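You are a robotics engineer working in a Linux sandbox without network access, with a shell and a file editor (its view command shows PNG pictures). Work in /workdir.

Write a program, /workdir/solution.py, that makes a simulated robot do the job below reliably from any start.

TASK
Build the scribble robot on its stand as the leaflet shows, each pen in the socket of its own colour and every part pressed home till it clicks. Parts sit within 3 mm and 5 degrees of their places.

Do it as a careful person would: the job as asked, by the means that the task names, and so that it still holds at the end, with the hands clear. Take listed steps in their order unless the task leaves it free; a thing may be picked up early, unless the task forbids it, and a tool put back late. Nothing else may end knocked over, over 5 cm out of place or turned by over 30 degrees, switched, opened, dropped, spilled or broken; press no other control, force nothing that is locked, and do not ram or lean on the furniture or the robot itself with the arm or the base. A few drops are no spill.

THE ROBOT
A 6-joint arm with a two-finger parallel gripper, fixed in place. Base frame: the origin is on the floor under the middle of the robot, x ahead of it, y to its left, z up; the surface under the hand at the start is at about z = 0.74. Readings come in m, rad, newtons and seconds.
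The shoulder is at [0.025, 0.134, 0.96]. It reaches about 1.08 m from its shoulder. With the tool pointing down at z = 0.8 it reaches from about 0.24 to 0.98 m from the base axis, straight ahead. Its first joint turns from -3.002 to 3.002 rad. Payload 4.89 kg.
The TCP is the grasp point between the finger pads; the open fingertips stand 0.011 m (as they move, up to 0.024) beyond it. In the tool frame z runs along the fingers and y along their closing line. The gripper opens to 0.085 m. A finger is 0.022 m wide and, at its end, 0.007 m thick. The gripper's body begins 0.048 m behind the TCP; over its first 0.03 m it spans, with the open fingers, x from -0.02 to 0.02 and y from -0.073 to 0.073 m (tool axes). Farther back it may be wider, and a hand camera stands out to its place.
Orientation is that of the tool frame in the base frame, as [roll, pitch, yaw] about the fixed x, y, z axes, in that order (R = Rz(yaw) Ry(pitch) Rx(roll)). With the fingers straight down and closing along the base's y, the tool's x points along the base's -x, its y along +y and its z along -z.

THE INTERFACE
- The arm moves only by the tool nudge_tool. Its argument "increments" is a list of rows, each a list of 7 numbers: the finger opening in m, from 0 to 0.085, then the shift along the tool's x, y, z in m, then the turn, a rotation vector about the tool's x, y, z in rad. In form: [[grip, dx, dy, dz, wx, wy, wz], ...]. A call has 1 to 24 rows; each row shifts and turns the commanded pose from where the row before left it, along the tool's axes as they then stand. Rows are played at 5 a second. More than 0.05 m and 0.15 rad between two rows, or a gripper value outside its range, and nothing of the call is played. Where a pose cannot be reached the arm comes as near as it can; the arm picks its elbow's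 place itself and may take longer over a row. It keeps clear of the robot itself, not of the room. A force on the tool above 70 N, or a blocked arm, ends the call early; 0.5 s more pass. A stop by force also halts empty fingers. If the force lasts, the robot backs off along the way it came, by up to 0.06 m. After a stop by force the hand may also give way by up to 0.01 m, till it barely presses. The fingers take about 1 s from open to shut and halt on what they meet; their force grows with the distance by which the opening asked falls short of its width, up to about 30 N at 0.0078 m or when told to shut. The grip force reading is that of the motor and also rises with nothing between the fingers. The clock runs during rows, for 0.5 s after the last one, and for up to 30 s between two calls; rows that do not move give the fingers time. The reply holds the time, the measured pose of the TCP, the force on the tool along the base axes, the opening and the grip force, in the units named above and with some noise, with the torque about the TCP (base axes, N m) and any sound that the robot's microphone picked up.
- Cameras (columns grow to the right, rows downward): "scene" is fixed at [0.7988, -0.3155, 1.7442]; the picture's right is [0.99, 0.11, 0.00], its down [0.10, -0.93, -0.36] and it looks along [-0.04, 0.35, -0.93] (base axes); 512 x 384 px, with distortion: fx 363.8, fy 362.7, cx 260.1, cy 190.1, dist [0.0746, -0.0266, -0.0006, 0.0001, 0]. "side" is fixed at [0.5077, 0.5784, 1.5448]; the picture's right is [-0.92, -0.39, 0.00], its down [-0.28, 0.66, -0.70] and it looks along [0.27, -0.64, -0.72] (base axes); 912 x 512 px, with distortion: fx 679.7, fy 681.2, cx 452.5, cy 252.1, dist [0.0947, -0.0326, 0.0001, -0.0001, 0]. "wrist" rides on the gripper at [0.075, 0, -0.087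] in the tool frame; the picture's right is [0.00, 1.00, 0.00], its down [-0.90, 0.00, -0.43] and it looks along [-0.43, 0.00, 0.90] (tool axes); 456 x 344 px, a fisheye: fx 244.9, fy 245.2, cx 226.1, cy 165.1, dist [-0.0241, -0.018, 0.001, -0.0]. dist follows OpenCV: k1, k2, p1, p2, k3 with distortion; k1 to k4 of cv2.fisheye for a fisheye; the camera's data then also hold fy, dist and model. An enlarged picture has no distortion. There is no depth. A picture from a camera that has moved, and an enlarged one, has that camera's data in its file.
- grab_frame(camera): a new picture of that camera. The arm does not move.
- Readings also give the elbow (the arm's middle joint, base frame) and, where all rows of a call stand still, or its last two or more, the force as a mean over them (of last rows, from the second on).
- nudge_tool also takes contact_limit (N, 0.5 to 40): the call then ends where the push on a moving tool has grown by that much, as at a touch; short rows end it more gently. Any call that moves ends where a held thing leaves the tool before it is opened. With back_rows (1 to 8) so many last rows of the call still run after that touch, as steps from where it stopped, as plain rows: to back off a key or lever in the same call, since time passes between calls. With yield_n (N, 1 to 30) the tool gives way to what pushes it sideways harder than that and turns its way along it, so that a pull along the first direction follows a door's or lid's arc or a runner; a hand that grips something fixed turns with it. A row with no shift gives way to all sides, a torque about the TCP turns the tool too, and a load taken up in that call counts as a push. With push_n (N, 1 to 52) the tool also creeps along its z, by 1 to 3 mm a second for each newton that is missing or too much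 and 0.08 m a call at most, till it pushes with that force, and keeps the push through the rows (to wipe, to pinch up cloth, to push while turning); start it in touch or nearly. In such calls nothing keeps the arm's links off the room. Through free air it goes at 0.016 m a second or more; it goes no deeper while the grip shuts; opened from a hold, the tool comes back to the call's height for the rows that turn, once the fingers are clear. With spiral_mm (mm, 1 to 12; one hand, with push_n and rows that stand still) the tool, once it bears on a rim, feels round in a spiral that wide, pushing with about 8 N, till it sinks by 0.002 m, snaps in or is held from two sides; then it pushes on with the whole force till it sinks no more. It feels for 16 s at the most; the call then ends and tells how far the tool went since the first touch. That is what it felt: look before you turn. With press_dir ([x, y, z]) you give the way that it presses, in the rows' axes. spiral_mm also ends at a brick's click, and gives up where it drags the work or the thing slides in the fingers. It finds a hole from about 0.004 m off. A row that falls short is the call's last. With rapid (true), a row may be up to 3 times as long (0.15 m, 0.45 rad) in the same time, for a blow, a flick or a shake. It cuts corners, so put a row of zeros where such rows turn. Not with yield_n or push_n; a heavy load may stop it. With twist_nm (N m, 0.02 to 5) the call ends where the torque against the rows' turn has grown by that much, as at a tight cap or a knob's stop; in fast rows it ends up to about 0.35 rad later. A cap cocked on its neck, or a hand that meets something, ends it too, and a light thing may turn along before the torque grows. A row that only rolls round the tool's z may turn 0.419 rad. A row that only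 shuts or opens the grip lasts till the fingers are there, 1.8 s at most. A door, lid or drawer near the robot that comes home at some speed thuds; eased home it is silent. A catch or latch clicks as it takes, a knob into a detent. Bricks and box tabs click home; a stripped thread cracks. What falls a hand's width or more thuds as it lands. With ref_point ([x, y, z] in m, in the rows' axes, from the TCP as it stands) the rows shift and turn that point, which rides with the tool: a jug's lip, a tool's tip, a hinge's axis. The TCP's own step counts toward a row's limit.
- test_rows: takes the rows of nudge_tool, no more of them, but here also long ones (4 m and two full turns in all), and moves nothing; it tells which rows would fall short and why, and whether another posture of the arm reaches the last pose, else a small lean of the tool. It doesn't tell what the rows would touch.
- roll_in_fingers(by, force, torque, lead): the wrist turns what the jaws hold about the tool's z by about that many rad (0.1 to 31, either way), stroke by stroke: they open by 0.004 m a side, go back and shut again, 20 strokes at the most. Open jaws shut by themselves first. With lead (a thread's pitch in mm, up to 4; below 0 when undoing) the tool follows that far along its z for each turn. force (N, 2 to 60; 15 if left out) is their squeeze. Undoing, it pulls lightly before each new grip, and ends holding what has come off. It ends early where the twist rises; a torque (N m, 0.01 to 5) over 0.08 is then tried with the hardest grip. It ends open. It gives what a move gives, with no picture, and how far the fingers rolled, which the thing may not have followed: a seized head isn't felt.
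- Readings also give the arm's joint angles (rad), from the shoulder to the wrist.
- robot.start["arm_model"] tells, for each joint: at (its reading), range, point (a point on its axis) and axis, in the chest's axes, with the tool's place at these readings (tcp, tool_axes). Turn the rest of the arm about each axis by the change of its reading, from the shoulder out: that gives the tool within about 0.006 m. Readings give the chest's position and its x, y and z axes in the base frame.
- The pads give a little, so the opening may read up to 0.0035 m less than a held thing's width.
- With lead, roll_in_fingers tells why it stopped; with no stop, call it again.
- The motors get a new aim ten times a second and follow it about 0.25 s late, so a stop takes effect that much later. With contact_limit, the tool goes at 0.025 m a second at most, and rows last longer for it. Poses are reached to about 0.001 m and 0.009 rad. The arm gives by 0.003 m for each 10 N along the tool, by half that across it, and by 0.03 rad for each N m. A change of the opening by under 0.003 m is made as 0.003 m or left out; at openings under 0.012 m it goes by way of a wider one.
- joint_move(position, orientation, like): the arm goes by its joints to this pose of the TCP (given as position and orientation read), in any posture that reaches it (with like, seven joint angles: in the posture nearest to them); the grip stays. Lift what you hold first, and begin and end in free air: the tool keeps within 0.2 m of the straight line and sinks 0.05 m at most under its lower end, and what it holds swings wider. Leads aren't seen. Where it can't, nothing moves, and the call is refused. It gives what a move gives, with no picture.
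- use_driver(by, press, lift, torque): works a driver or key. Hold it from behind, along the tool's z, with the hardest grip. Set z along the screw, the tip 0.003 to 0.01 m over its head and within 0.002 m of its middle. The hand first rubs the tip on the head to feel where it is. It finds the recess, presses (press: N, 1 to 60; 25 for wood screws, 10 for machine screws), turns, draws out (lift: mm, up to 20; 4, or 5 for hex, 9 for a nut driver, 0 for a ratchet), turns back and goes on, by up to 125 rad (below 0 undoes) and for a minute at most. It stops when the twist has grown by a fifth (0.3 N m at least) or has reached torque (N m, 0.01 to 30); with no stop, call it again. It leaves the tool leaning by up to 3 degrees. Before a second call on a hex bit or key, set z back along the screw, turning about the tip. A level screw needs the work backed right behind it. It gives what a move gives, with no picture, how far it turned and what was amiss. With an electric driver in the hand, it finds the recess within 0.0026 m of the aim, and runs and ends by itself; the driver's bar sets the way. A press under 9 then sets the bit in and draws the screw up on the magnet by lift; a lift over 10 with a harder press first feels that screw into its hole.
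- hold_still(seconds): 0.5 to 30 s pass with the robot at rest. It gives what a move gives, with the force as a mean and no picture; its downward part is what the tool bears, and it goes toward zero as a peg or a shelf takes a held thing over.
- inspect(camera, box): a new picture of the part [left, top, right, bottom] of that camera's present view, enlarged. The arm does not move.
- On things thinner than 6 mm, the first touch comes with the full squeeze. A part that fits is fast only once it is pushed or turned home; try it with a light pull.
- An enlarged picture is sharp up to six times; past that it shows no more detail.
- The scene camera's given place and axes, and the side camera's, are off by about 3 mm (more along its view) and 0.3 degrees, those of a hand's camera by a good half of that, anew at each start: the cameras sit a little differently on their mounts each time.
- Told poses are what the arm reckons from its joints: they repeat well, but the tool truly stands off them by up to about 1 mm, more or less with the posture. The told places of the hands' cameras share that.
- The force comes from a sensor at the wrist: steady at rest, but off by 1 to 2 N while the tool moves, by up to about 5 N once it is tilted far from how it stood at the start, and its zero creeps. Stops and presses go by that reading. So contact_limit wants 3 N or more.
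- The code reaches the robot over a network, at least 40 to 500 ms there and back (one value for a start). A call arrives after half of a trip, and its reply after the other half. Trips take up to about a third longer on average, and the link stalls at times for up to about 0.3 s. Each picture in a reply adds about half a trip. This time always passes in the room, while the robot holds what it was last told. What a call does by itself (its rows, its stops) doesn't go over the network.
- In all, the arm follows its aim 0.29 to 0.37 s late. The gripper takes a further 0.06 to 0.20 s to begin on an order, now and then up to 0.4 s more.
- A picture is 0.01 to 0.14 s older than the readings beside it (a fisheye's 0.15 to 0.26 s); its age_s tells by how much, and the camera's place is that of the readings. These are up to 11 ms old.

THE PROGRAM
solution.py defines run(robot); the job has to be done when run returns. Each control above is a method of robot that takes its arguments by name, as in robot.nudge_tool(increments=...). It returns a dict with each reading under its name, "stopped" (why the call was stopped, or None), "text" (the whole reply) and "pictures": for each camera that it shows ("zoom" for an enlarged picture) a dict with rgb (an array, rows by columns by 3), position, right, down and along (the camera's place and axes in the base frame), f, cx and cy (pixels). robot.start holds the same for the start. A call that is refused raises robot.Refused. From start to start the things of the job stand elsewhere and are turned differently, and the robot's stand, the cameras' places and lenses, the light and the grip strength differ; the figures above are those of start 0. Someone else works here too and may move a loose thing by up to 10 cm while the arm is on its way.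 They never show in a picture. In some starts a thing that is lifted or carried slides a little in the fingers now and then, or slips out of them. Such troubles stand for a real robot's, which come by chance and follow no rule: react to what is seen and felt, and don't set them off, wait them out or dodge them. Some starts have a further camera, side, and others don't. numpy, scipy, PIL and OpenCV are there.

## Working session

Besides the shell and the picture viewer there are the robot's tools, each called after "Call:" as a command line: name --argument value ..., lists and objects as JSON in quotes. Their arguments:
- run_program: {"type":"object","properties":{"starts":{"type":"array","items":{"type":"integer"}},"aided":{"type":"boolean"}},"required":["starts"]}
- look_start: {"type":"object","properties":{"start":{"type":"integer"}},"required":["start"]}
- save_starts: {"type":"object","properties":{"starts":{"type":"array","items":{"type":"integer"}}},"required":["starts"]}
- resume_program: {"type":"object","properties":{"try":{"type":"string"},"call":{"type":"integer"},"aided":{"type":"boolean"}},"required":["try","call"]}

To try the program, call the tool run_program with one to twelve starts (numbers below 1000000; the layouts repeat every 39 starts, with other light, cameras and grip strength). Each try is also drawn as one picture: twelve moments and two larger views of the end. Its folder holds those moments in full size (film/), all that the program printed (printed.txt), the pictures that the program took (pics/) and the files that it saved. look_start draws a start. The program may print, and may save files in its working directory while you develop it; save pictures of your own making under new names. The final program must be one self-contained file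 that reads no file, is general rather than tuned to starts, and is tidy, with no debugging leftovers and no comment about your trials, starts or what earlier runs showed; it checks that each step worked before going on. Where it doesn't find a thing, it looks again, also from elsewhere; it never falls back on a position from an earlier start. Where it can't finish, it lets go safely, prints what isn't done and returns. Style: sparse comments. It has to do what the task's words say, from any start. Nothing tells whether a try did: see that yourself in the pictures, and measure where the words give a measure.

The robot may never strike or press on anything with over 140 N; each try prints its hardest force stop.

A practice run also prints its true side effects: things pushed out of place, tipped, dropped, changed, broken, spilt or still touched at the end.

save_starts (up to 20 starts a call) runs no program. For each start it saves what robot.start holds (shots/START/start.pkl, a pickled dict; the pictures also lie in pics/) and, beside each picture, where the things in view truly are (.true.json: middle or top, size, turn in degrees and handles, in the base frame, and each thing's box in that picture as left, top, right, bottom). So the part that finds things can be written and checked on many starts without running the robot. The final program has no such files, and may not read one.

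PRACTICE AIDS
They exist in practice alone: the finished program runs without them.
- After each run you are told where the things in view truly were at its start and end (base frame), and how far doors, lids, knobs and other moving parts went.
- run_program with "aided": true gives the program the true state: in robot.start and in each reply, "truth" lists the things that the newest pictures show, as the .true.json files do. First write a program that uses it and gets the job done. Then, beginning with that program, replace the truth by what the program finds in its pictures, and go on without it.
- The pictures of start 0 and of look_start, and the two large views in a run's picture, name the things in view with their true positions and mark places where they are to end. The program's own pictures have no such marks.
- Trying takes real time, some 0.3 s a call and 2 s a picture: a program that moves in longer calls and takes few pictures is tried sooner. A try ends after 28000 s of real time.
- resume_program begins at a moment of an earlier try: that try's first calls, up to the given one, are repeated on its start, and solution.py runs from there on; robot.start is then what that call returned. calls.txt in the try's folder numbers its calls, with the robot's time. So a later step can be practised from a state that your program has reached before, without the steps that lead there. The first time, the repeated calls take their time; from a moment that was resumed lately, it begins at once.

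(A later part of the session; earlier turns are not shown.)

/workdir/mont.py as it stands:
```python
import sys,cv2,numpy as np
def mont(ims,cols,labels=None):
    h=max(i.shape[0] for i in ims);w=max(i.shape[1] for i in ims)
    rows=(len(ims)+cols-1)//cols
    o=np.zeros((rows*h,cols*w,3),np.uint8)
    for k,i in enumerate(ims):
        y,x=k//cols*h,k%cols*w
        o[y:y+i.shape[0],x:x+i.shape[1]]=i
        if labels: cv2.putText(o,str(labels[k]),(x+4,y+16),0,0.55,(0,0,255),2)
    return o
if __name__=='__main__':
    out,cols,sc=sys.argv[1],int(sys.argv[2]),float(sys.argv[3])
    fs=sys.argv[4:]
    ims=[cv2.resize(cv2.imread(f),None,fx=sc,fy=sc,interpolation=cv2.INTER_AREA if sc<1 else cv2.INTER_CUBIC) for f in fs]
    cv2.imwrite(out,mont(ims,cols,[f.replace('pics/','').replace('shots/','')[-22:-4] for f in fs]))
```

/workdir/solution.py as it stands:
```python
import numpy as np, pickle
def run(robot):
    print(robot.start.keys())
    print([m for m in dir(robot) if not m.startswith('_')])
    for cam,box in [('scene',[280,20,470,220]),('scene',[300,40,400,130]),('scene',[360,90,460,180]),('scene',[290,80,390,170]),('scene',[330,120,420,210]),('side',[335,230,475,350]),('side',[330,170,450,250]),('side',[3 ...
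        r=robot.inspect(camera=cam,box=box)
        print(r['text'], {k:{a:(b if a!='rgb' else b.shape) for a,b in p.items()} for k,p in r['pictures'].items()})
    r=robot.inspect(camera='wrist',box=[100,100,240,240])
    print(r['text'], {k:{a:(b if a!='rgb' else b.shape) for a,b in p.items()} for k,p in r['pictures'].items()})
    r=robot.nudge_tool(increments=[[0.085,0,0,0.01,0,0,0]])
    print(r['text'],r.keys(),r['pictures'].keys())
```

View /workdir/v/a.png

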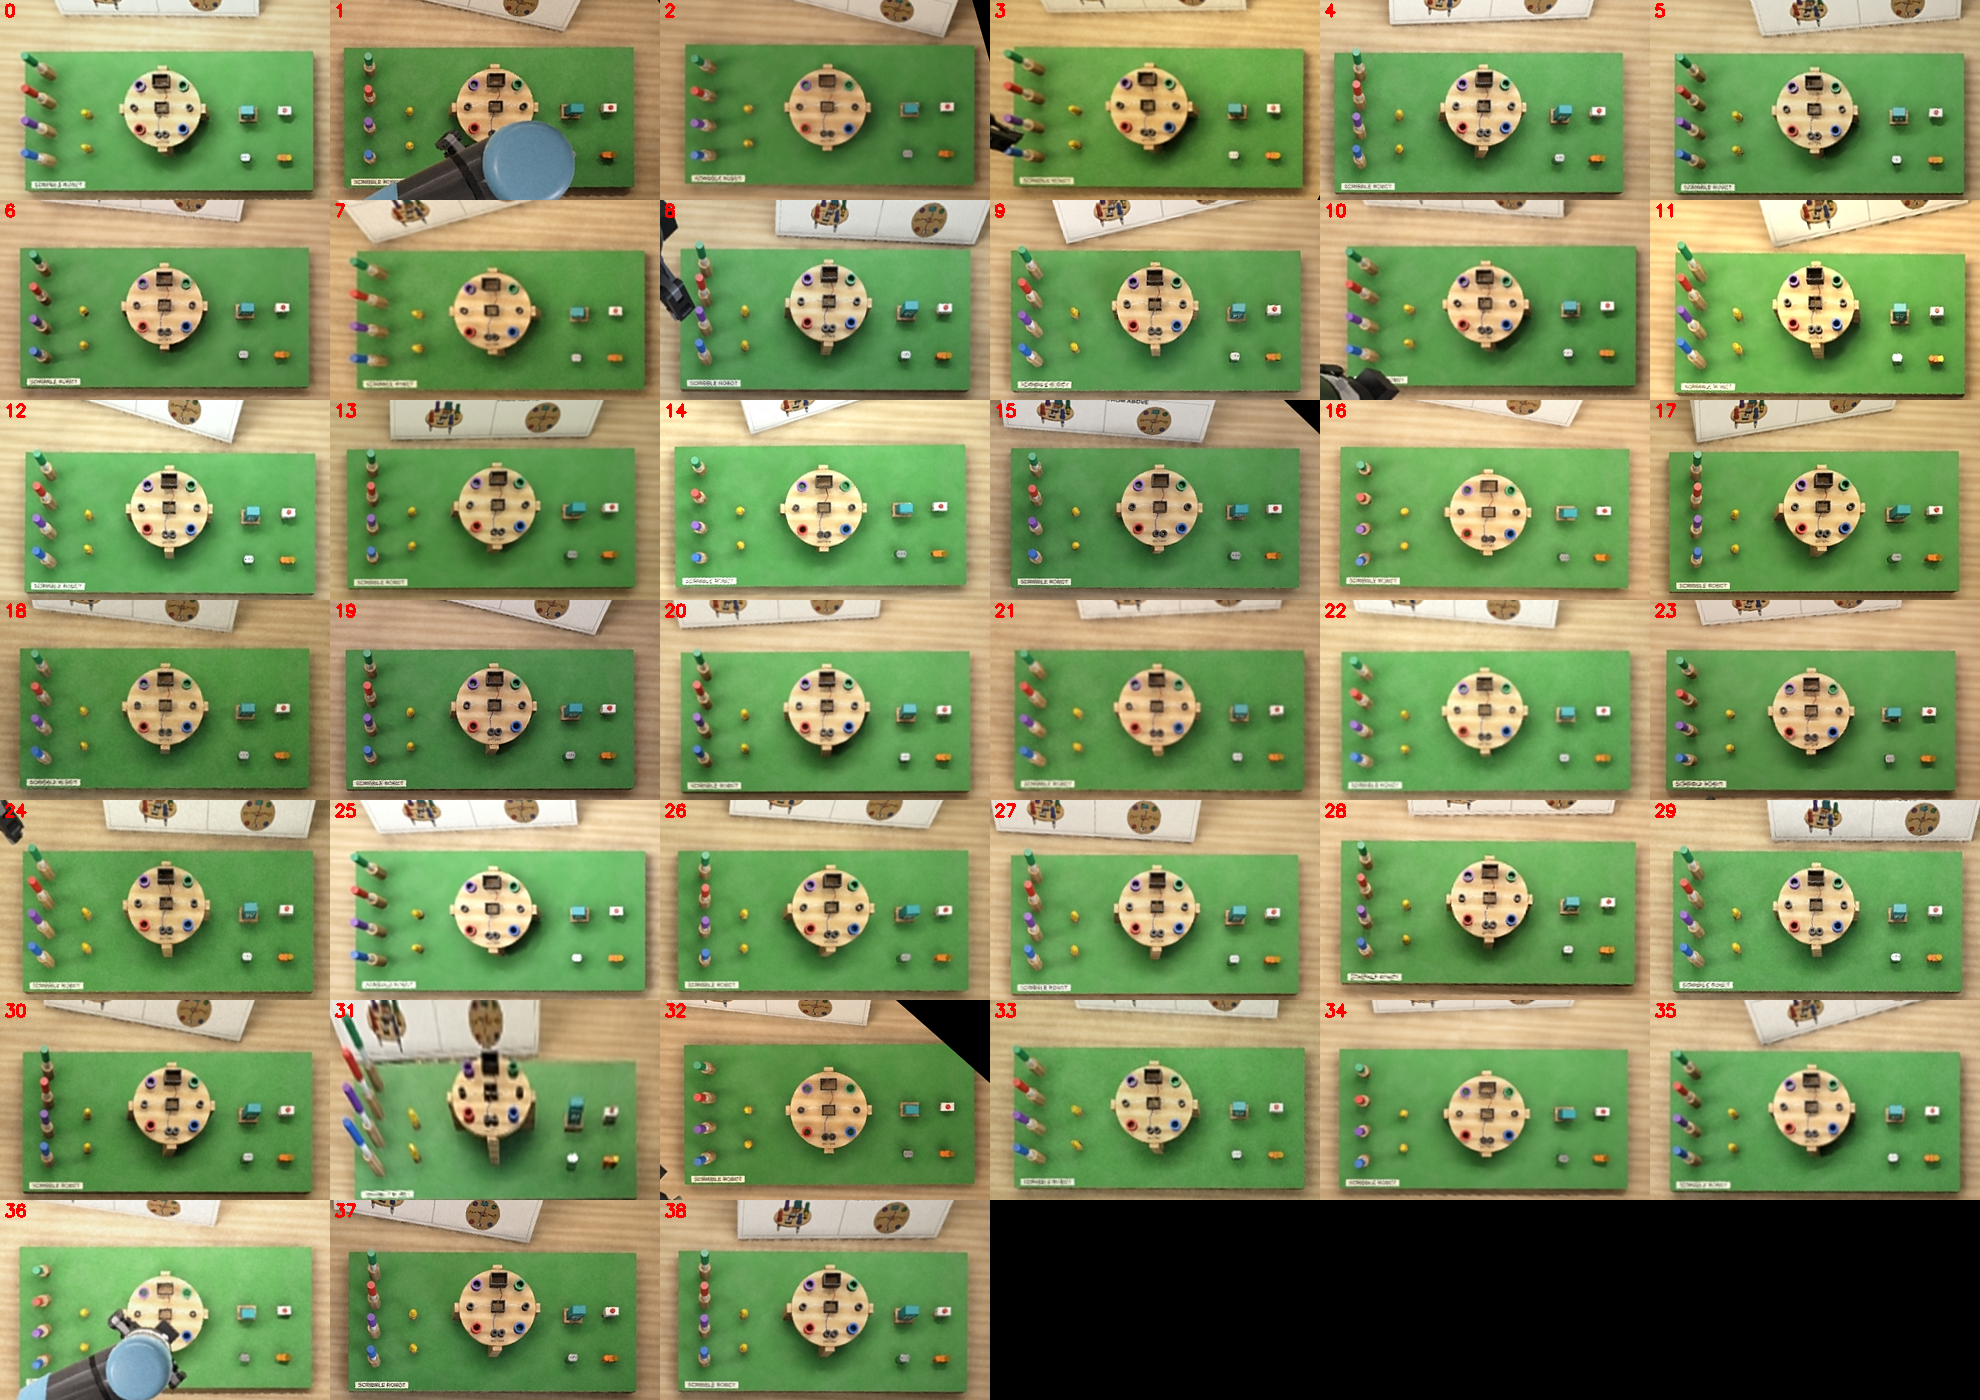

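```bash
mkdir -p /workdir/src; cd /workdir; cat > src/x_base.py <<'E'
import pickle
import numpy as np, cv2
from scipy.spatial.transform import Rotation as Rot
np.set_printoptions(precision=4,suppress=True,linewidth=200)
UP=np.array([0,0,1.])
def rv(v): return Rot.from_rotvec(v).as_matrix()
def axes(c): return np.array([c['right'],c['down'],c['along']],float).T
def project(c,P):
    q=(np.asarray(P)-c['position'])@axes(c)
    x,y=q[...,0]/q[...,2],q[...,1]/q[...,2]
    if c.get('model')=='fisheye':
        r=np.hypot(x,y)+1e-12;t=np.arctan(r);k=c['dist']
        s=t*(1+k[0]*t**2+k[1]*t**4+k[2]*t**6+k[3]*t**8)/r;x,y=x*s,y*s
    elif 'dist' in c:
        k1,k2,p1,p2,k3=c['dist'];r2=x*x+y*y;s=1+k1*r2+k2*r2*r2+k3*r2**3
        x,y=x*s+2*p1*x*y+p2*(r2+2*x*x),y*s+p1*(r2+2*y*y)+2*p2*x*y
    return np.stack([c['f']*x+c['cx'],c.get('fy',c['f'])*y+c['cy']],-1)
def down(yaw,tilt=0):
    x=np.array([np.cos(yaw),np.sin(yaw),0]);z=-UP
    return np.array([x,np.cross(z,x),z]).T@rv([0,tilt,0])
class Arm:
    def __init__(s,robot):
        s.robot=robot;s.grip=.085;s.take(robot.start);s.log=[]
        s.wrist=robot.grab_frame(camera='wrist')['pictures']['wrist']
        s.mp=s.R.T@(s.wrist['position']-s.p);s.mR=s.R.T@axes(s.wrist)
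        s.cams=robot.start['pictures']
    def take(s,r):
        s.r=r;s.p=np.array(r['position']);s.R=Rot.from_euler('xyz',r['orientation']).as_matrix();return r
    def rows(s,p,R,step=.04,turn=.13):
        w=Rot.from_matrix(s.R.T@R).as_rotvec();d=p-s.p
        n=int(max(1,np.ceil(np.linalg.norm(d)/step),np.ceil(np.linalg.norm(w)/turn)))
        return [[s.grip,*((s.R@rv(w*i/n)).T@d/n).tolist(),*(w/n).tolist()] for i in range(n)]
    def nudge(s,rows,**k):
        r=s.take(s.robot.nudge_tool(increments=rows,**k));return r
    def go(s,p,R=None,step=.04,turn=.13,**k):
        p=np.array(p,float);R=s.R if R is None else R
        rows=s.rows(p,R,step,turn)
        for i in range(0,len(rows),24):
            r=s.nudge(rows[i:i+24],**k)
            if r['stopped']: break
        s.say('go err',(s.p-p)*1000,Rot.from_matrix(R.T@s.R).as_rotvec())
        return r
    def say(s,*a):
        r=s.r
        extra=[l for l in r['text'].split('\n') if l.split(':')[0] not in ('time_s','position','orientation','contact_force','moment','finger_gap','finger_force','joint angles','elbow','chest position','chest axes',"joints allow a turn about the tool's z of")]
        print(*a,'| t',r['time_s'],'p',s.p,'F',r['contact_force'],'M',r['moment'],'gap',r['finger_gap'],r['finger_force'],r['stopped'],extra)
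    def jaws(s,g,n=1):
        s.grip=g;r=s.nudge([[g,0,0,0,0,0,0]]*n);s.say('jaws');return r
    def cam(s):
        c=dict(s.wrist);A=s.R@s.mR
        c.update(position=s.p+s.R@s.mp,right=A[:,0],down=A[:,1],along=A[:,2]);return c
    def zoom(s,P,rad,tag='',camera='wrist'):
        c=s.cam() if camera=='wrist' else s.cams[camera]
        q=project(c,P);h=max(c['f']*rad/np.linalg.norm(P-c['position']),20)
        H,W=c['rgb'].shape[:2]
        box=[int(max(0,q[0]-h)),int(max(0,q[1]-h)),int(min(W,q[0]+h)),int(min(H,q[1]+h))]
        z=s.robot.inspect(camera=camera,box=box)['pictures']['zoom']
        s.log.append(dict(tag=tag,pic=z,p=s.p,R=s.R,camera=camera,box=box,gap=s.r['finger_gap']));return z
    def frame(s,tag='',camera='wrist'):
        z=s.robot.grab_frame(camera=camera)['pictures'][camera]
        s.log.append(dict(tag=tag,pic=z,p=s.p,R=s.R,camera=camera,gap=s.r['finger_gap']));return z
    def aim(s,P,R,dist,off=(0,0)):
        A=R@s.mR;d=A@np.array([off[0],off[1],1]);d/=np.linalg.norm(d)
        return s.go(P-d*dist-R@s.mp,R)
    def save(s): pickle.dump(s.log,open('log.pkl','wb'))
U=np.array([1,-1,0])/2**.5;V=np.array([1,1,0])/2**.5;YAW=-np.pi/4
def origin(robot):
    t=robot.start['truth']
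    t=t['things'] if isinstance(t,dict) else t
    m=[x for x in t if x['name']=='shaker motor'][0]
    o=np.array(m['centre'])-.16*U+.09*V
    a,b=np.round(o@U/.05-.0)*0,0
    o[2]=0;return o
E
cat > src/e1.py <<'E'
def run(robot):
    a=Arm(robot);o=origin(robot);print(o)
    B=lambda u,v,z:o+u*U+v*V+z*UP
    a.go([*B(0,0,0)[:2],1.0],down(YAW+np.pi))
    for k,(dy,t,d) in enumerate([(0,0,.2),(0,.4,.2),(np.pi/2,0,.2),(np.pi/2,.4,.2),(np.pi,0,.2),(np.pi,.4,.2),(np.pi,.4,.3),(np.pi/2,.2,.25),(0,.2,.25),(-np.pi/2,0,.2)]):
        R=down(YAW+np.pi+dy,t)
        a.aim(B(0,0,.83),R,d)
        print(a.r['joint angles'])
        if k in (0,1,6): a.frame('deck')
        a.zoom(B(0,0,.83),.08,'deck')
        if k in (1,3,4):
            for u,v in ((0,0),(0,.048),(0,-.05),(.052,0),(.042,.042)): a.zoom(B(u,v,.835),.025,'sock')
    a.go([*B(0,0,0)[:2],1.0],down(YAW+np.pi))
    for nm,u,v,z in [('motor',.16,-.09,.785),('weight',.24,-.09,.78),('switch',.24,.005,.78),('battery',.165,0,.79),('lamp',-.165,-.07,.785),('pen',-.245,-.095,.84)]:
        for dy,t in [(0,.43),(0,-.1),(np.pi/2,-.2)]:
            R=down(YAW+np.pi+dy,t)
            a.go([a.p[0],a.p[1],1.0])
            A=R@a.mR;p=B(u,v,z)-A[:,2]*.2-R@a.mp
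            a.go([p[0],p[1],1.0],R)
            a.aim(B(u,v,z),R,.2 if nm!='lamp' else .24)
            a.zoom(B(u,v,z),.03 if nm!='pen' else .05,nm)
    a.save()
E
cat src/x_base.py src/e1.py > solution.py; python3 -c "
exec(open('src/x_base.py').read())
R=down(np.pi,.43);print(R, R@np.array([-.43,0,.9]), R@np.array([.075,0,-.087]))"
```

```text
[[-0.909   0.     -0.4169]
 [ 0.      1.      0.    ]
 [ 0.4169  0.     -0.909 ]] [ 0.0157 -0.     -0.9973] [-0.0319  0.      0.1103]
```

Call:
run_program --starts '[24]' --aided true

```text
start 24: the program ran to its end; ended at 143 s after 113 calls; force stops 0; side effects: none; picture: runs/005_start24/film.png
truly, at the start (base frame, m): red felt pen middle [0.524, 0.198, 0.819], turned -45.0 degrees; blue felt pen middle [0.439, 0.113, 0.819], turned -45.0 degrees; green felt pen middle [0.566, 0.24, 0.819], turned -45.0 degrees; purple felt pen middle [0.481, 0.155, 0.819], turned -45.0 degrees; shaker motor middle [0.728, -0.17, 0.782], turned -45.0 degrees; off-centre weight middle [0.784, -0.226, 0.781], turned -45.0 degrees; teal block battery middle [0.795, -0.11, 0.789], turned -45.0 degrees; plug-in switch middle [0.852, -0.159, 0.78], turned -45.0 degrees; plug-in lamp middle [0.513, 0.074, 0.783], turned -45.0 degrees; plug-in lamp middle [0.562, 0.124, 0.783], turned -45.0 degrees; round deck middle [0.679, 0.007, 0.829], turned -45.0 degrees; scribble robot board middle [0.672, 0.0, 0.782], turned -45.0 degrees
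truly, at the end (base frame, m): red felt pen middle [0.524, 0.198, 0.819], turned -45.0 degrees; blue felt pen middle [0.439, 0.113, 0.819], turned -45.0 degrees; green felt pen middle [0.566, 0.24, 0.819], turned -45.0 degrees; purple felt pen middle [0.481, 0.155, 0.819], turned -45.0 degrees; shaker motor middle [0.728, -0.17, 0.782], turned -45.0 degrees; off-centre weight middle [0.784, -0.226, 0.781], turned -45.0 degrees; teal block battery middle [0.795, -0.11, 0.789], turned -45.0 degrees; plug-in switch middle [0.852, -0.159, 0.78], turned -45.0 degrees; plug-in lamp middle [0.513, 0.074, 0.783], turned -45.0 degrees; plug-in lamp middle [0.562, 0.124, 0.783], turned -45.0 degrees; round deck middle [0.679, 0.007, 0.829], turned -45.0 degrees; scribble robot board middle [0.672, 0.0, 0.782], turned -45.0 degrees
, 0.07, -0.01] gap 0.0852 0.0 None []
go err [-0.0738  0.5261 -0.3985] [0.0015 0.001  0.0002] | t 115.0 p [0.5326 0.0548 0.9144] F [0.5, 0.1, 0.5] M [-0.03, 0.01, 0.0] gap 0.0852 0.0 None []
go err [ 0.3 -0.1  0.4] [ 0.004 -0.002  0.   ] | t 116.5 p [0.5329 0.0547 1.0004] F [0.4, 0.1, 0.1] M [0.0, 0.03, -0.01] gap 0.0852 0.1 None []
go err [ 0.2156 -0.41   -0.2   ] [-0.0016  0.003   0.0002] | t 118.3 p [0.4984 0.0884 0.9998] F [0.2, 0.6, -0.3] M [-0.08, 0.03, 0.0] gap 0.0852 0.0 None []
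go err [-0.43    0.4823 -0.1966] [ 0.0016 -0.001   0.0002] | t 119.7 p [0.4831 0.1039 0.9111] F [-0.3, 0.4, -0.4] M [-0.07, -0.05, 0.02] gap 0.0852 0.1 None []
go err [ 0.  -0.4  0.3] [-0.0032 -0.     -0.    ] | t 121.2 p [0.4831 0.1035 1.0003] F [-0.3, 0.1, -0.6] M [-0.03, -0.05, 0.01] gap 0.0852 0.0 None []
go err [ 0.1516 -0.678  -0.1   ] [-0.0008 -0.002   0.0037] | t 124.6 p [0.4912 0.0527 0.9999] F [-0.3, 1.0, -0.5] M [-0.12, -0.06, 0.0] gap 0.0852 0.0 None []
go err [-0.3965  0.0207  0.3477] [ 0.0044  0.004  -0.0061] | t 126.0 p [0.4737 0.0364 0.9069] F [-0.3, 0.5, -0.3] M [-0.05, -0.07, 0.01] gap 0.0852 0.0 None []
go err [ 0.4 -0.2 -0.5] [ 0.001  0.001 -0.   ] | t 127.5 p [0.4741 0.0362 0.9995] F [0.3, 0.6, -0.7] M [-0.06, 0.0, 0.01] gap 0.0852 0.1 None []
go err [ 0.4665 -0.4056 -0.2   ] [-0.0006  0.003   0.0047] | t 130.9 p [0.4593 0.0924 0.9998] F [0.8, -0.8, 0.2] M [0.12, 0.06, -0.03] gap 0.0852 0.0 None []
go err [0.1666 0.5943 0.1978] [0.0011 0.007  0.0011] | t 132.1 p [0.459  0.0934 0.93  ] F [0.5, -0.1, 0.8] M [-0.01, 0.0, 0.0] gap 0.0852 0.1 None []
go err [-0.8  0.   0.1] [-0.0011 -0.008  -0.0045] | t 133.4 p [0.4582 0.0934 1.0001] F [0.8, -0.3, 0.0] M [0.06, 0.08, 0.0] gap 0.0852 0.0 None []
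go err [ 0.6618 -0.4009  0.5   ] [-0.0054  0.002   0.0022] | t 135.2 p [0.4246 0.1273 1.0005] F [-0.6, 0.5, 0.1] M [-0.07, -0.09, 0.02] gap 0.0852 0.0 None []
go err [-1.3346 -0.0045  0.1391] [0.0036 0.001  0.0002] | t 136.4 p [0.4226 0.1277 0.9322] F [0.3, 0.1, 0.0] M [-0.03, 0.04, 0.02] gap 0.0852 0.0 None []
go err [ 0.5  0.  -0.5] [-0.002 -0.002  0.   ] | t 137.8 p [0.4231 0.1277 0.9995] F [0.2, 0.1, -0.5] M [-0.03, 0.03, 0.0] gap 0.0852 0.1 None []
go err [ 0.0978 -0.2689 -0.4   ] [-0.0016  0.005  -0.0051] | t 141.1 p [0.4169 0.092  0.9996] F [-0.1, 0.5, -0.3] M [-0.06, -0.01, 0.02] gap 0.0852 0.1 None []
go err [-0.098   0.9353  0.1471] [-0.0024 -0.005   0.0057] | t 142.3 p [0.4167 0.0932 0.9297] F [-0.2, 0.5, -0.4] M [-0.04, -0.07, 0.01] gap 0.0852 0.1 None []
```

```bash
cd /workdir; ls runs/005_start24; head -30 runs/005_start24/printed.txt; cat > show.py <<'E'
import pickle,sys,cv2,numpy as np
from mont import mont
run,out,cols,sc=sys.argv[1],sys.argv[2],int(sys.argv[3]),float(sys.argv[4])
L=pickle.load(open(run+'/log.pkl','rb'))
sel=sys.argv[5:]
idx=[i for i,l in enumerate(L) if l['tag'] in sel or str(i) in sel or not sel]
ims=[cv2.resize(L[i]['pic']['rgb'][...,::-1],None,fx=sc,fy=sc,interpolation=cv2.INTER_CUBIC if sc>1 else cv2.INTER_AREA) for i in idx]
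cv2.imwrite(out,mont(ims,cols,[f"{i} {L[i]['tag']}" for i in idx]))
E
python3 show.py runs/005_start24 v/a.png 4 1 deck; python3 show.py runs/005_start24 v/b.png 5 0.85 sock; python3 show.py runs/005_start24 v/c.png 6 .75 motor weight switch battery lamp pen
```

```text
calls.txt
film
film.png
log.pkl
pics
printed.txt
solution.py
[0.6785 0.0068 0.    ]
go err [-0.3025 -0.7767 -0.4   ] [-0.0016  0.005   0.0012] | t 2.5 p [0.6782 0.006  0.9996] F [-0.2, 0.6, -0.1] M [-0.08, -0.04, 0.01] gap 0.0852 0.0 None []
go err [0.3778 0.4328 0.2508] [ 0.0056 -0.007   0.0012] | t 3.7 p [0.6713 0.0155 0.9239] F [0.1, 0.5, -0.2] M [-0.07, 0.0, 0.01] gap 0.0852 0.1 None []
[-0.192, 0.37, 0.0, 1.707, 2.08, 1.578, 0.593]
go err [ 0.1641 -0.1535 -0.0268] [-0.0029  0.002  -0.0017] | t 5.7 p [ 0.6975 -0.0115  0.9206] F [0.5, 0.2, 0.6] M [-0.04, 0.03, 0.0] gap 0.0852 0.1 None []
[-0.302, 0.583, 0.0, 1.342, 1.567, 1.386, 0.449]
go err [-0.312   0.2036  0.2508] [ 0.0056 -0.002  -0.0022] | t 10.7 p [ 0.6699 -0.0006  0.9239] F [0.4, -0.3, -0.7] M [0.05, 0.05, 0.0] gap 0.0852 0.1 None []
[-0.222, 0.367, 0.0, 1.716, 2.086, 1.573, -1.009]
go err [-0.0257 -0.21   -0.3268] [-0.0035  0.003  -0.0002] | t 12.5 p [0.6966 0.0254 0.9203] F [0.9, -0.5, -0.1] M [0.01, 0.14, -0.09] gap 0.0852 0.1 None []
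[-0.059, 0.59, 0.0, 1.354, 1.663, 1.866, -0.803]
go err [0.4171 0.0138 0.2508] [-0.0006 -0.002   0.0016] | t 17.3 p [ 0.6865 -0.0015  0.9239] F [0.0, 0.6, -0.2] M [-0.08, 0.01, 0.0] gap 0.0852 0.1 None []
[-0.218, 0.403, 0.0, 1.658, 2.059, 1.569, -2.573]
go err [-0.3692  0.1001  0.1732] [0.0014 0.001  0.0006] | t 20.2 p [0.6593 0.025  0.9208] F [-0.5, 1.4, -0.6] M [-0.23, -0.07, 0.0] gap 0.0852 0.0 None []
[-0.08, 0.305, 0.0, 1.963, 2.583, 1.826, -2.477]
go err [-0.4043 -0.7816 -0.332 ] [ 0.0006 -0.     -0.0004] | t 22.7 p [0.6624 0.0211 1.0202] F [-0.6, 0.7, -0.5] M [-0.15, -0.07, 0.02] gap 0.0852 0.0 None []
[-0.087, 0.18, 0.0, 1.829, 2.321, 1.824, -2.484]
go err [-0.1303  0.0439 -0.0366] [ 0.001   0.001  -0.0022] | t 26.5 p [0.6749 0.004  0.9725] F [0.6, 0.3, 0.4] M [-0.06, 0.09, -0.01] gap 0.0852 0.1 None []
[-0.148, 0.403, 0.0, 1.504, 1.787, 1.731, -0.925]
go err [ 0.318  -0.349  -0.0366] [0.0016 0.001  0.0002] | t 30.1 p [0.676  0.0099 0.9725] F [0.4, 0.5, 0.1] M [-0.05, 0.03, 0.01] gap 0.0852 0.0 None []
[-0.244, 0.401, 0.0, 1.491, 1.721, 1.47, 0.532]
go err [-0.293   0.043   0.4508] [0.0016 0.002  0.0014] | t 33.7 p [0.6865 0.0144 0.9241] F [0.0, 0.4, -0.4] M [-0.05, 0.0, 0.02] gap 0.0852 0.1 None []
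[-0.194, 0.403, 0.0, 1.658, 2.061, 1.569, 2.164]
go err [ 0.3975  1.1233 -0.4   ] [-0.0016 -0.002   0.0002] | t 38.2 p [0.6789 0.0079 0.9996] F [0.5, 0.1, -0.3] M [-0.01, 0.07, -0.01] gap 0.0852 0.0 None []
go err [ 0.   0.  -0.4] [-0.002  0.    -0.   ] | t 39.1 p [0.6789 0.0079 0.9996] F [0.8, 0.2, -0.4] M [-0.02, 0.11, -0.01] gap 0.0852 0.1 None []
go err [ 0.1527 -0.1628  0.5   ] [-0.0028  0.001  -0.0016] | t 41.1 p [ 0.7489 -0.1902  1.0005] F [0.0, -0.5, 0.4] M [0.06, -0.05, -0.05] gap 0.0852 0.0 None []
go err [ 0.2528 -0.5629 -0.5022] [0.0081 0.001  0.0011] | t 42.6 p [ 0.749  -0.1906  0.8743] F [0.0, -0.4, 0.4] M [0.04, -0.05, -0.03] gap 0.0852 0.1 None []
go err [-0.1  0.2  0.3] [-0.0004 -0.003   0.0009] | t 44.4 p [ 0.7489 -0.1904  1.0003] F [0.6, -0.4, -0.3] M [0.08, 0.06, -0.02] gap 0.0852 0.0 None []
go err [-0.952  -0.6582  0.    ] [-0.0036 -0.      0.0002] | t 46.3 p [ 0.7129 -0.1558  1.    ] F [0.0, 0.3, -0.4] M [-0.05, -0.01, 0.01] gap 0.0852 0.1 None []
go err [ 0.3517 -0.1618 -0.1609] [-0.0034 -0.      0.0022] | t 47.9 p [ 0.7142 -0.1553  0.8769] F [0.0, 0.4, -0.5] M [-0.08, 0.0, 0.01] gap 0.0852 0.2 None []
go err [ 0.5 -0.3 -0.4] [0. 0. 0.] | t 49.7 p [ 0.7147 -0.1556  0.9996] F [-0.2, 0.2, -0.5] M [-0.05, -0.04, 0.02] gap 0.0852 0.1 None []
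```

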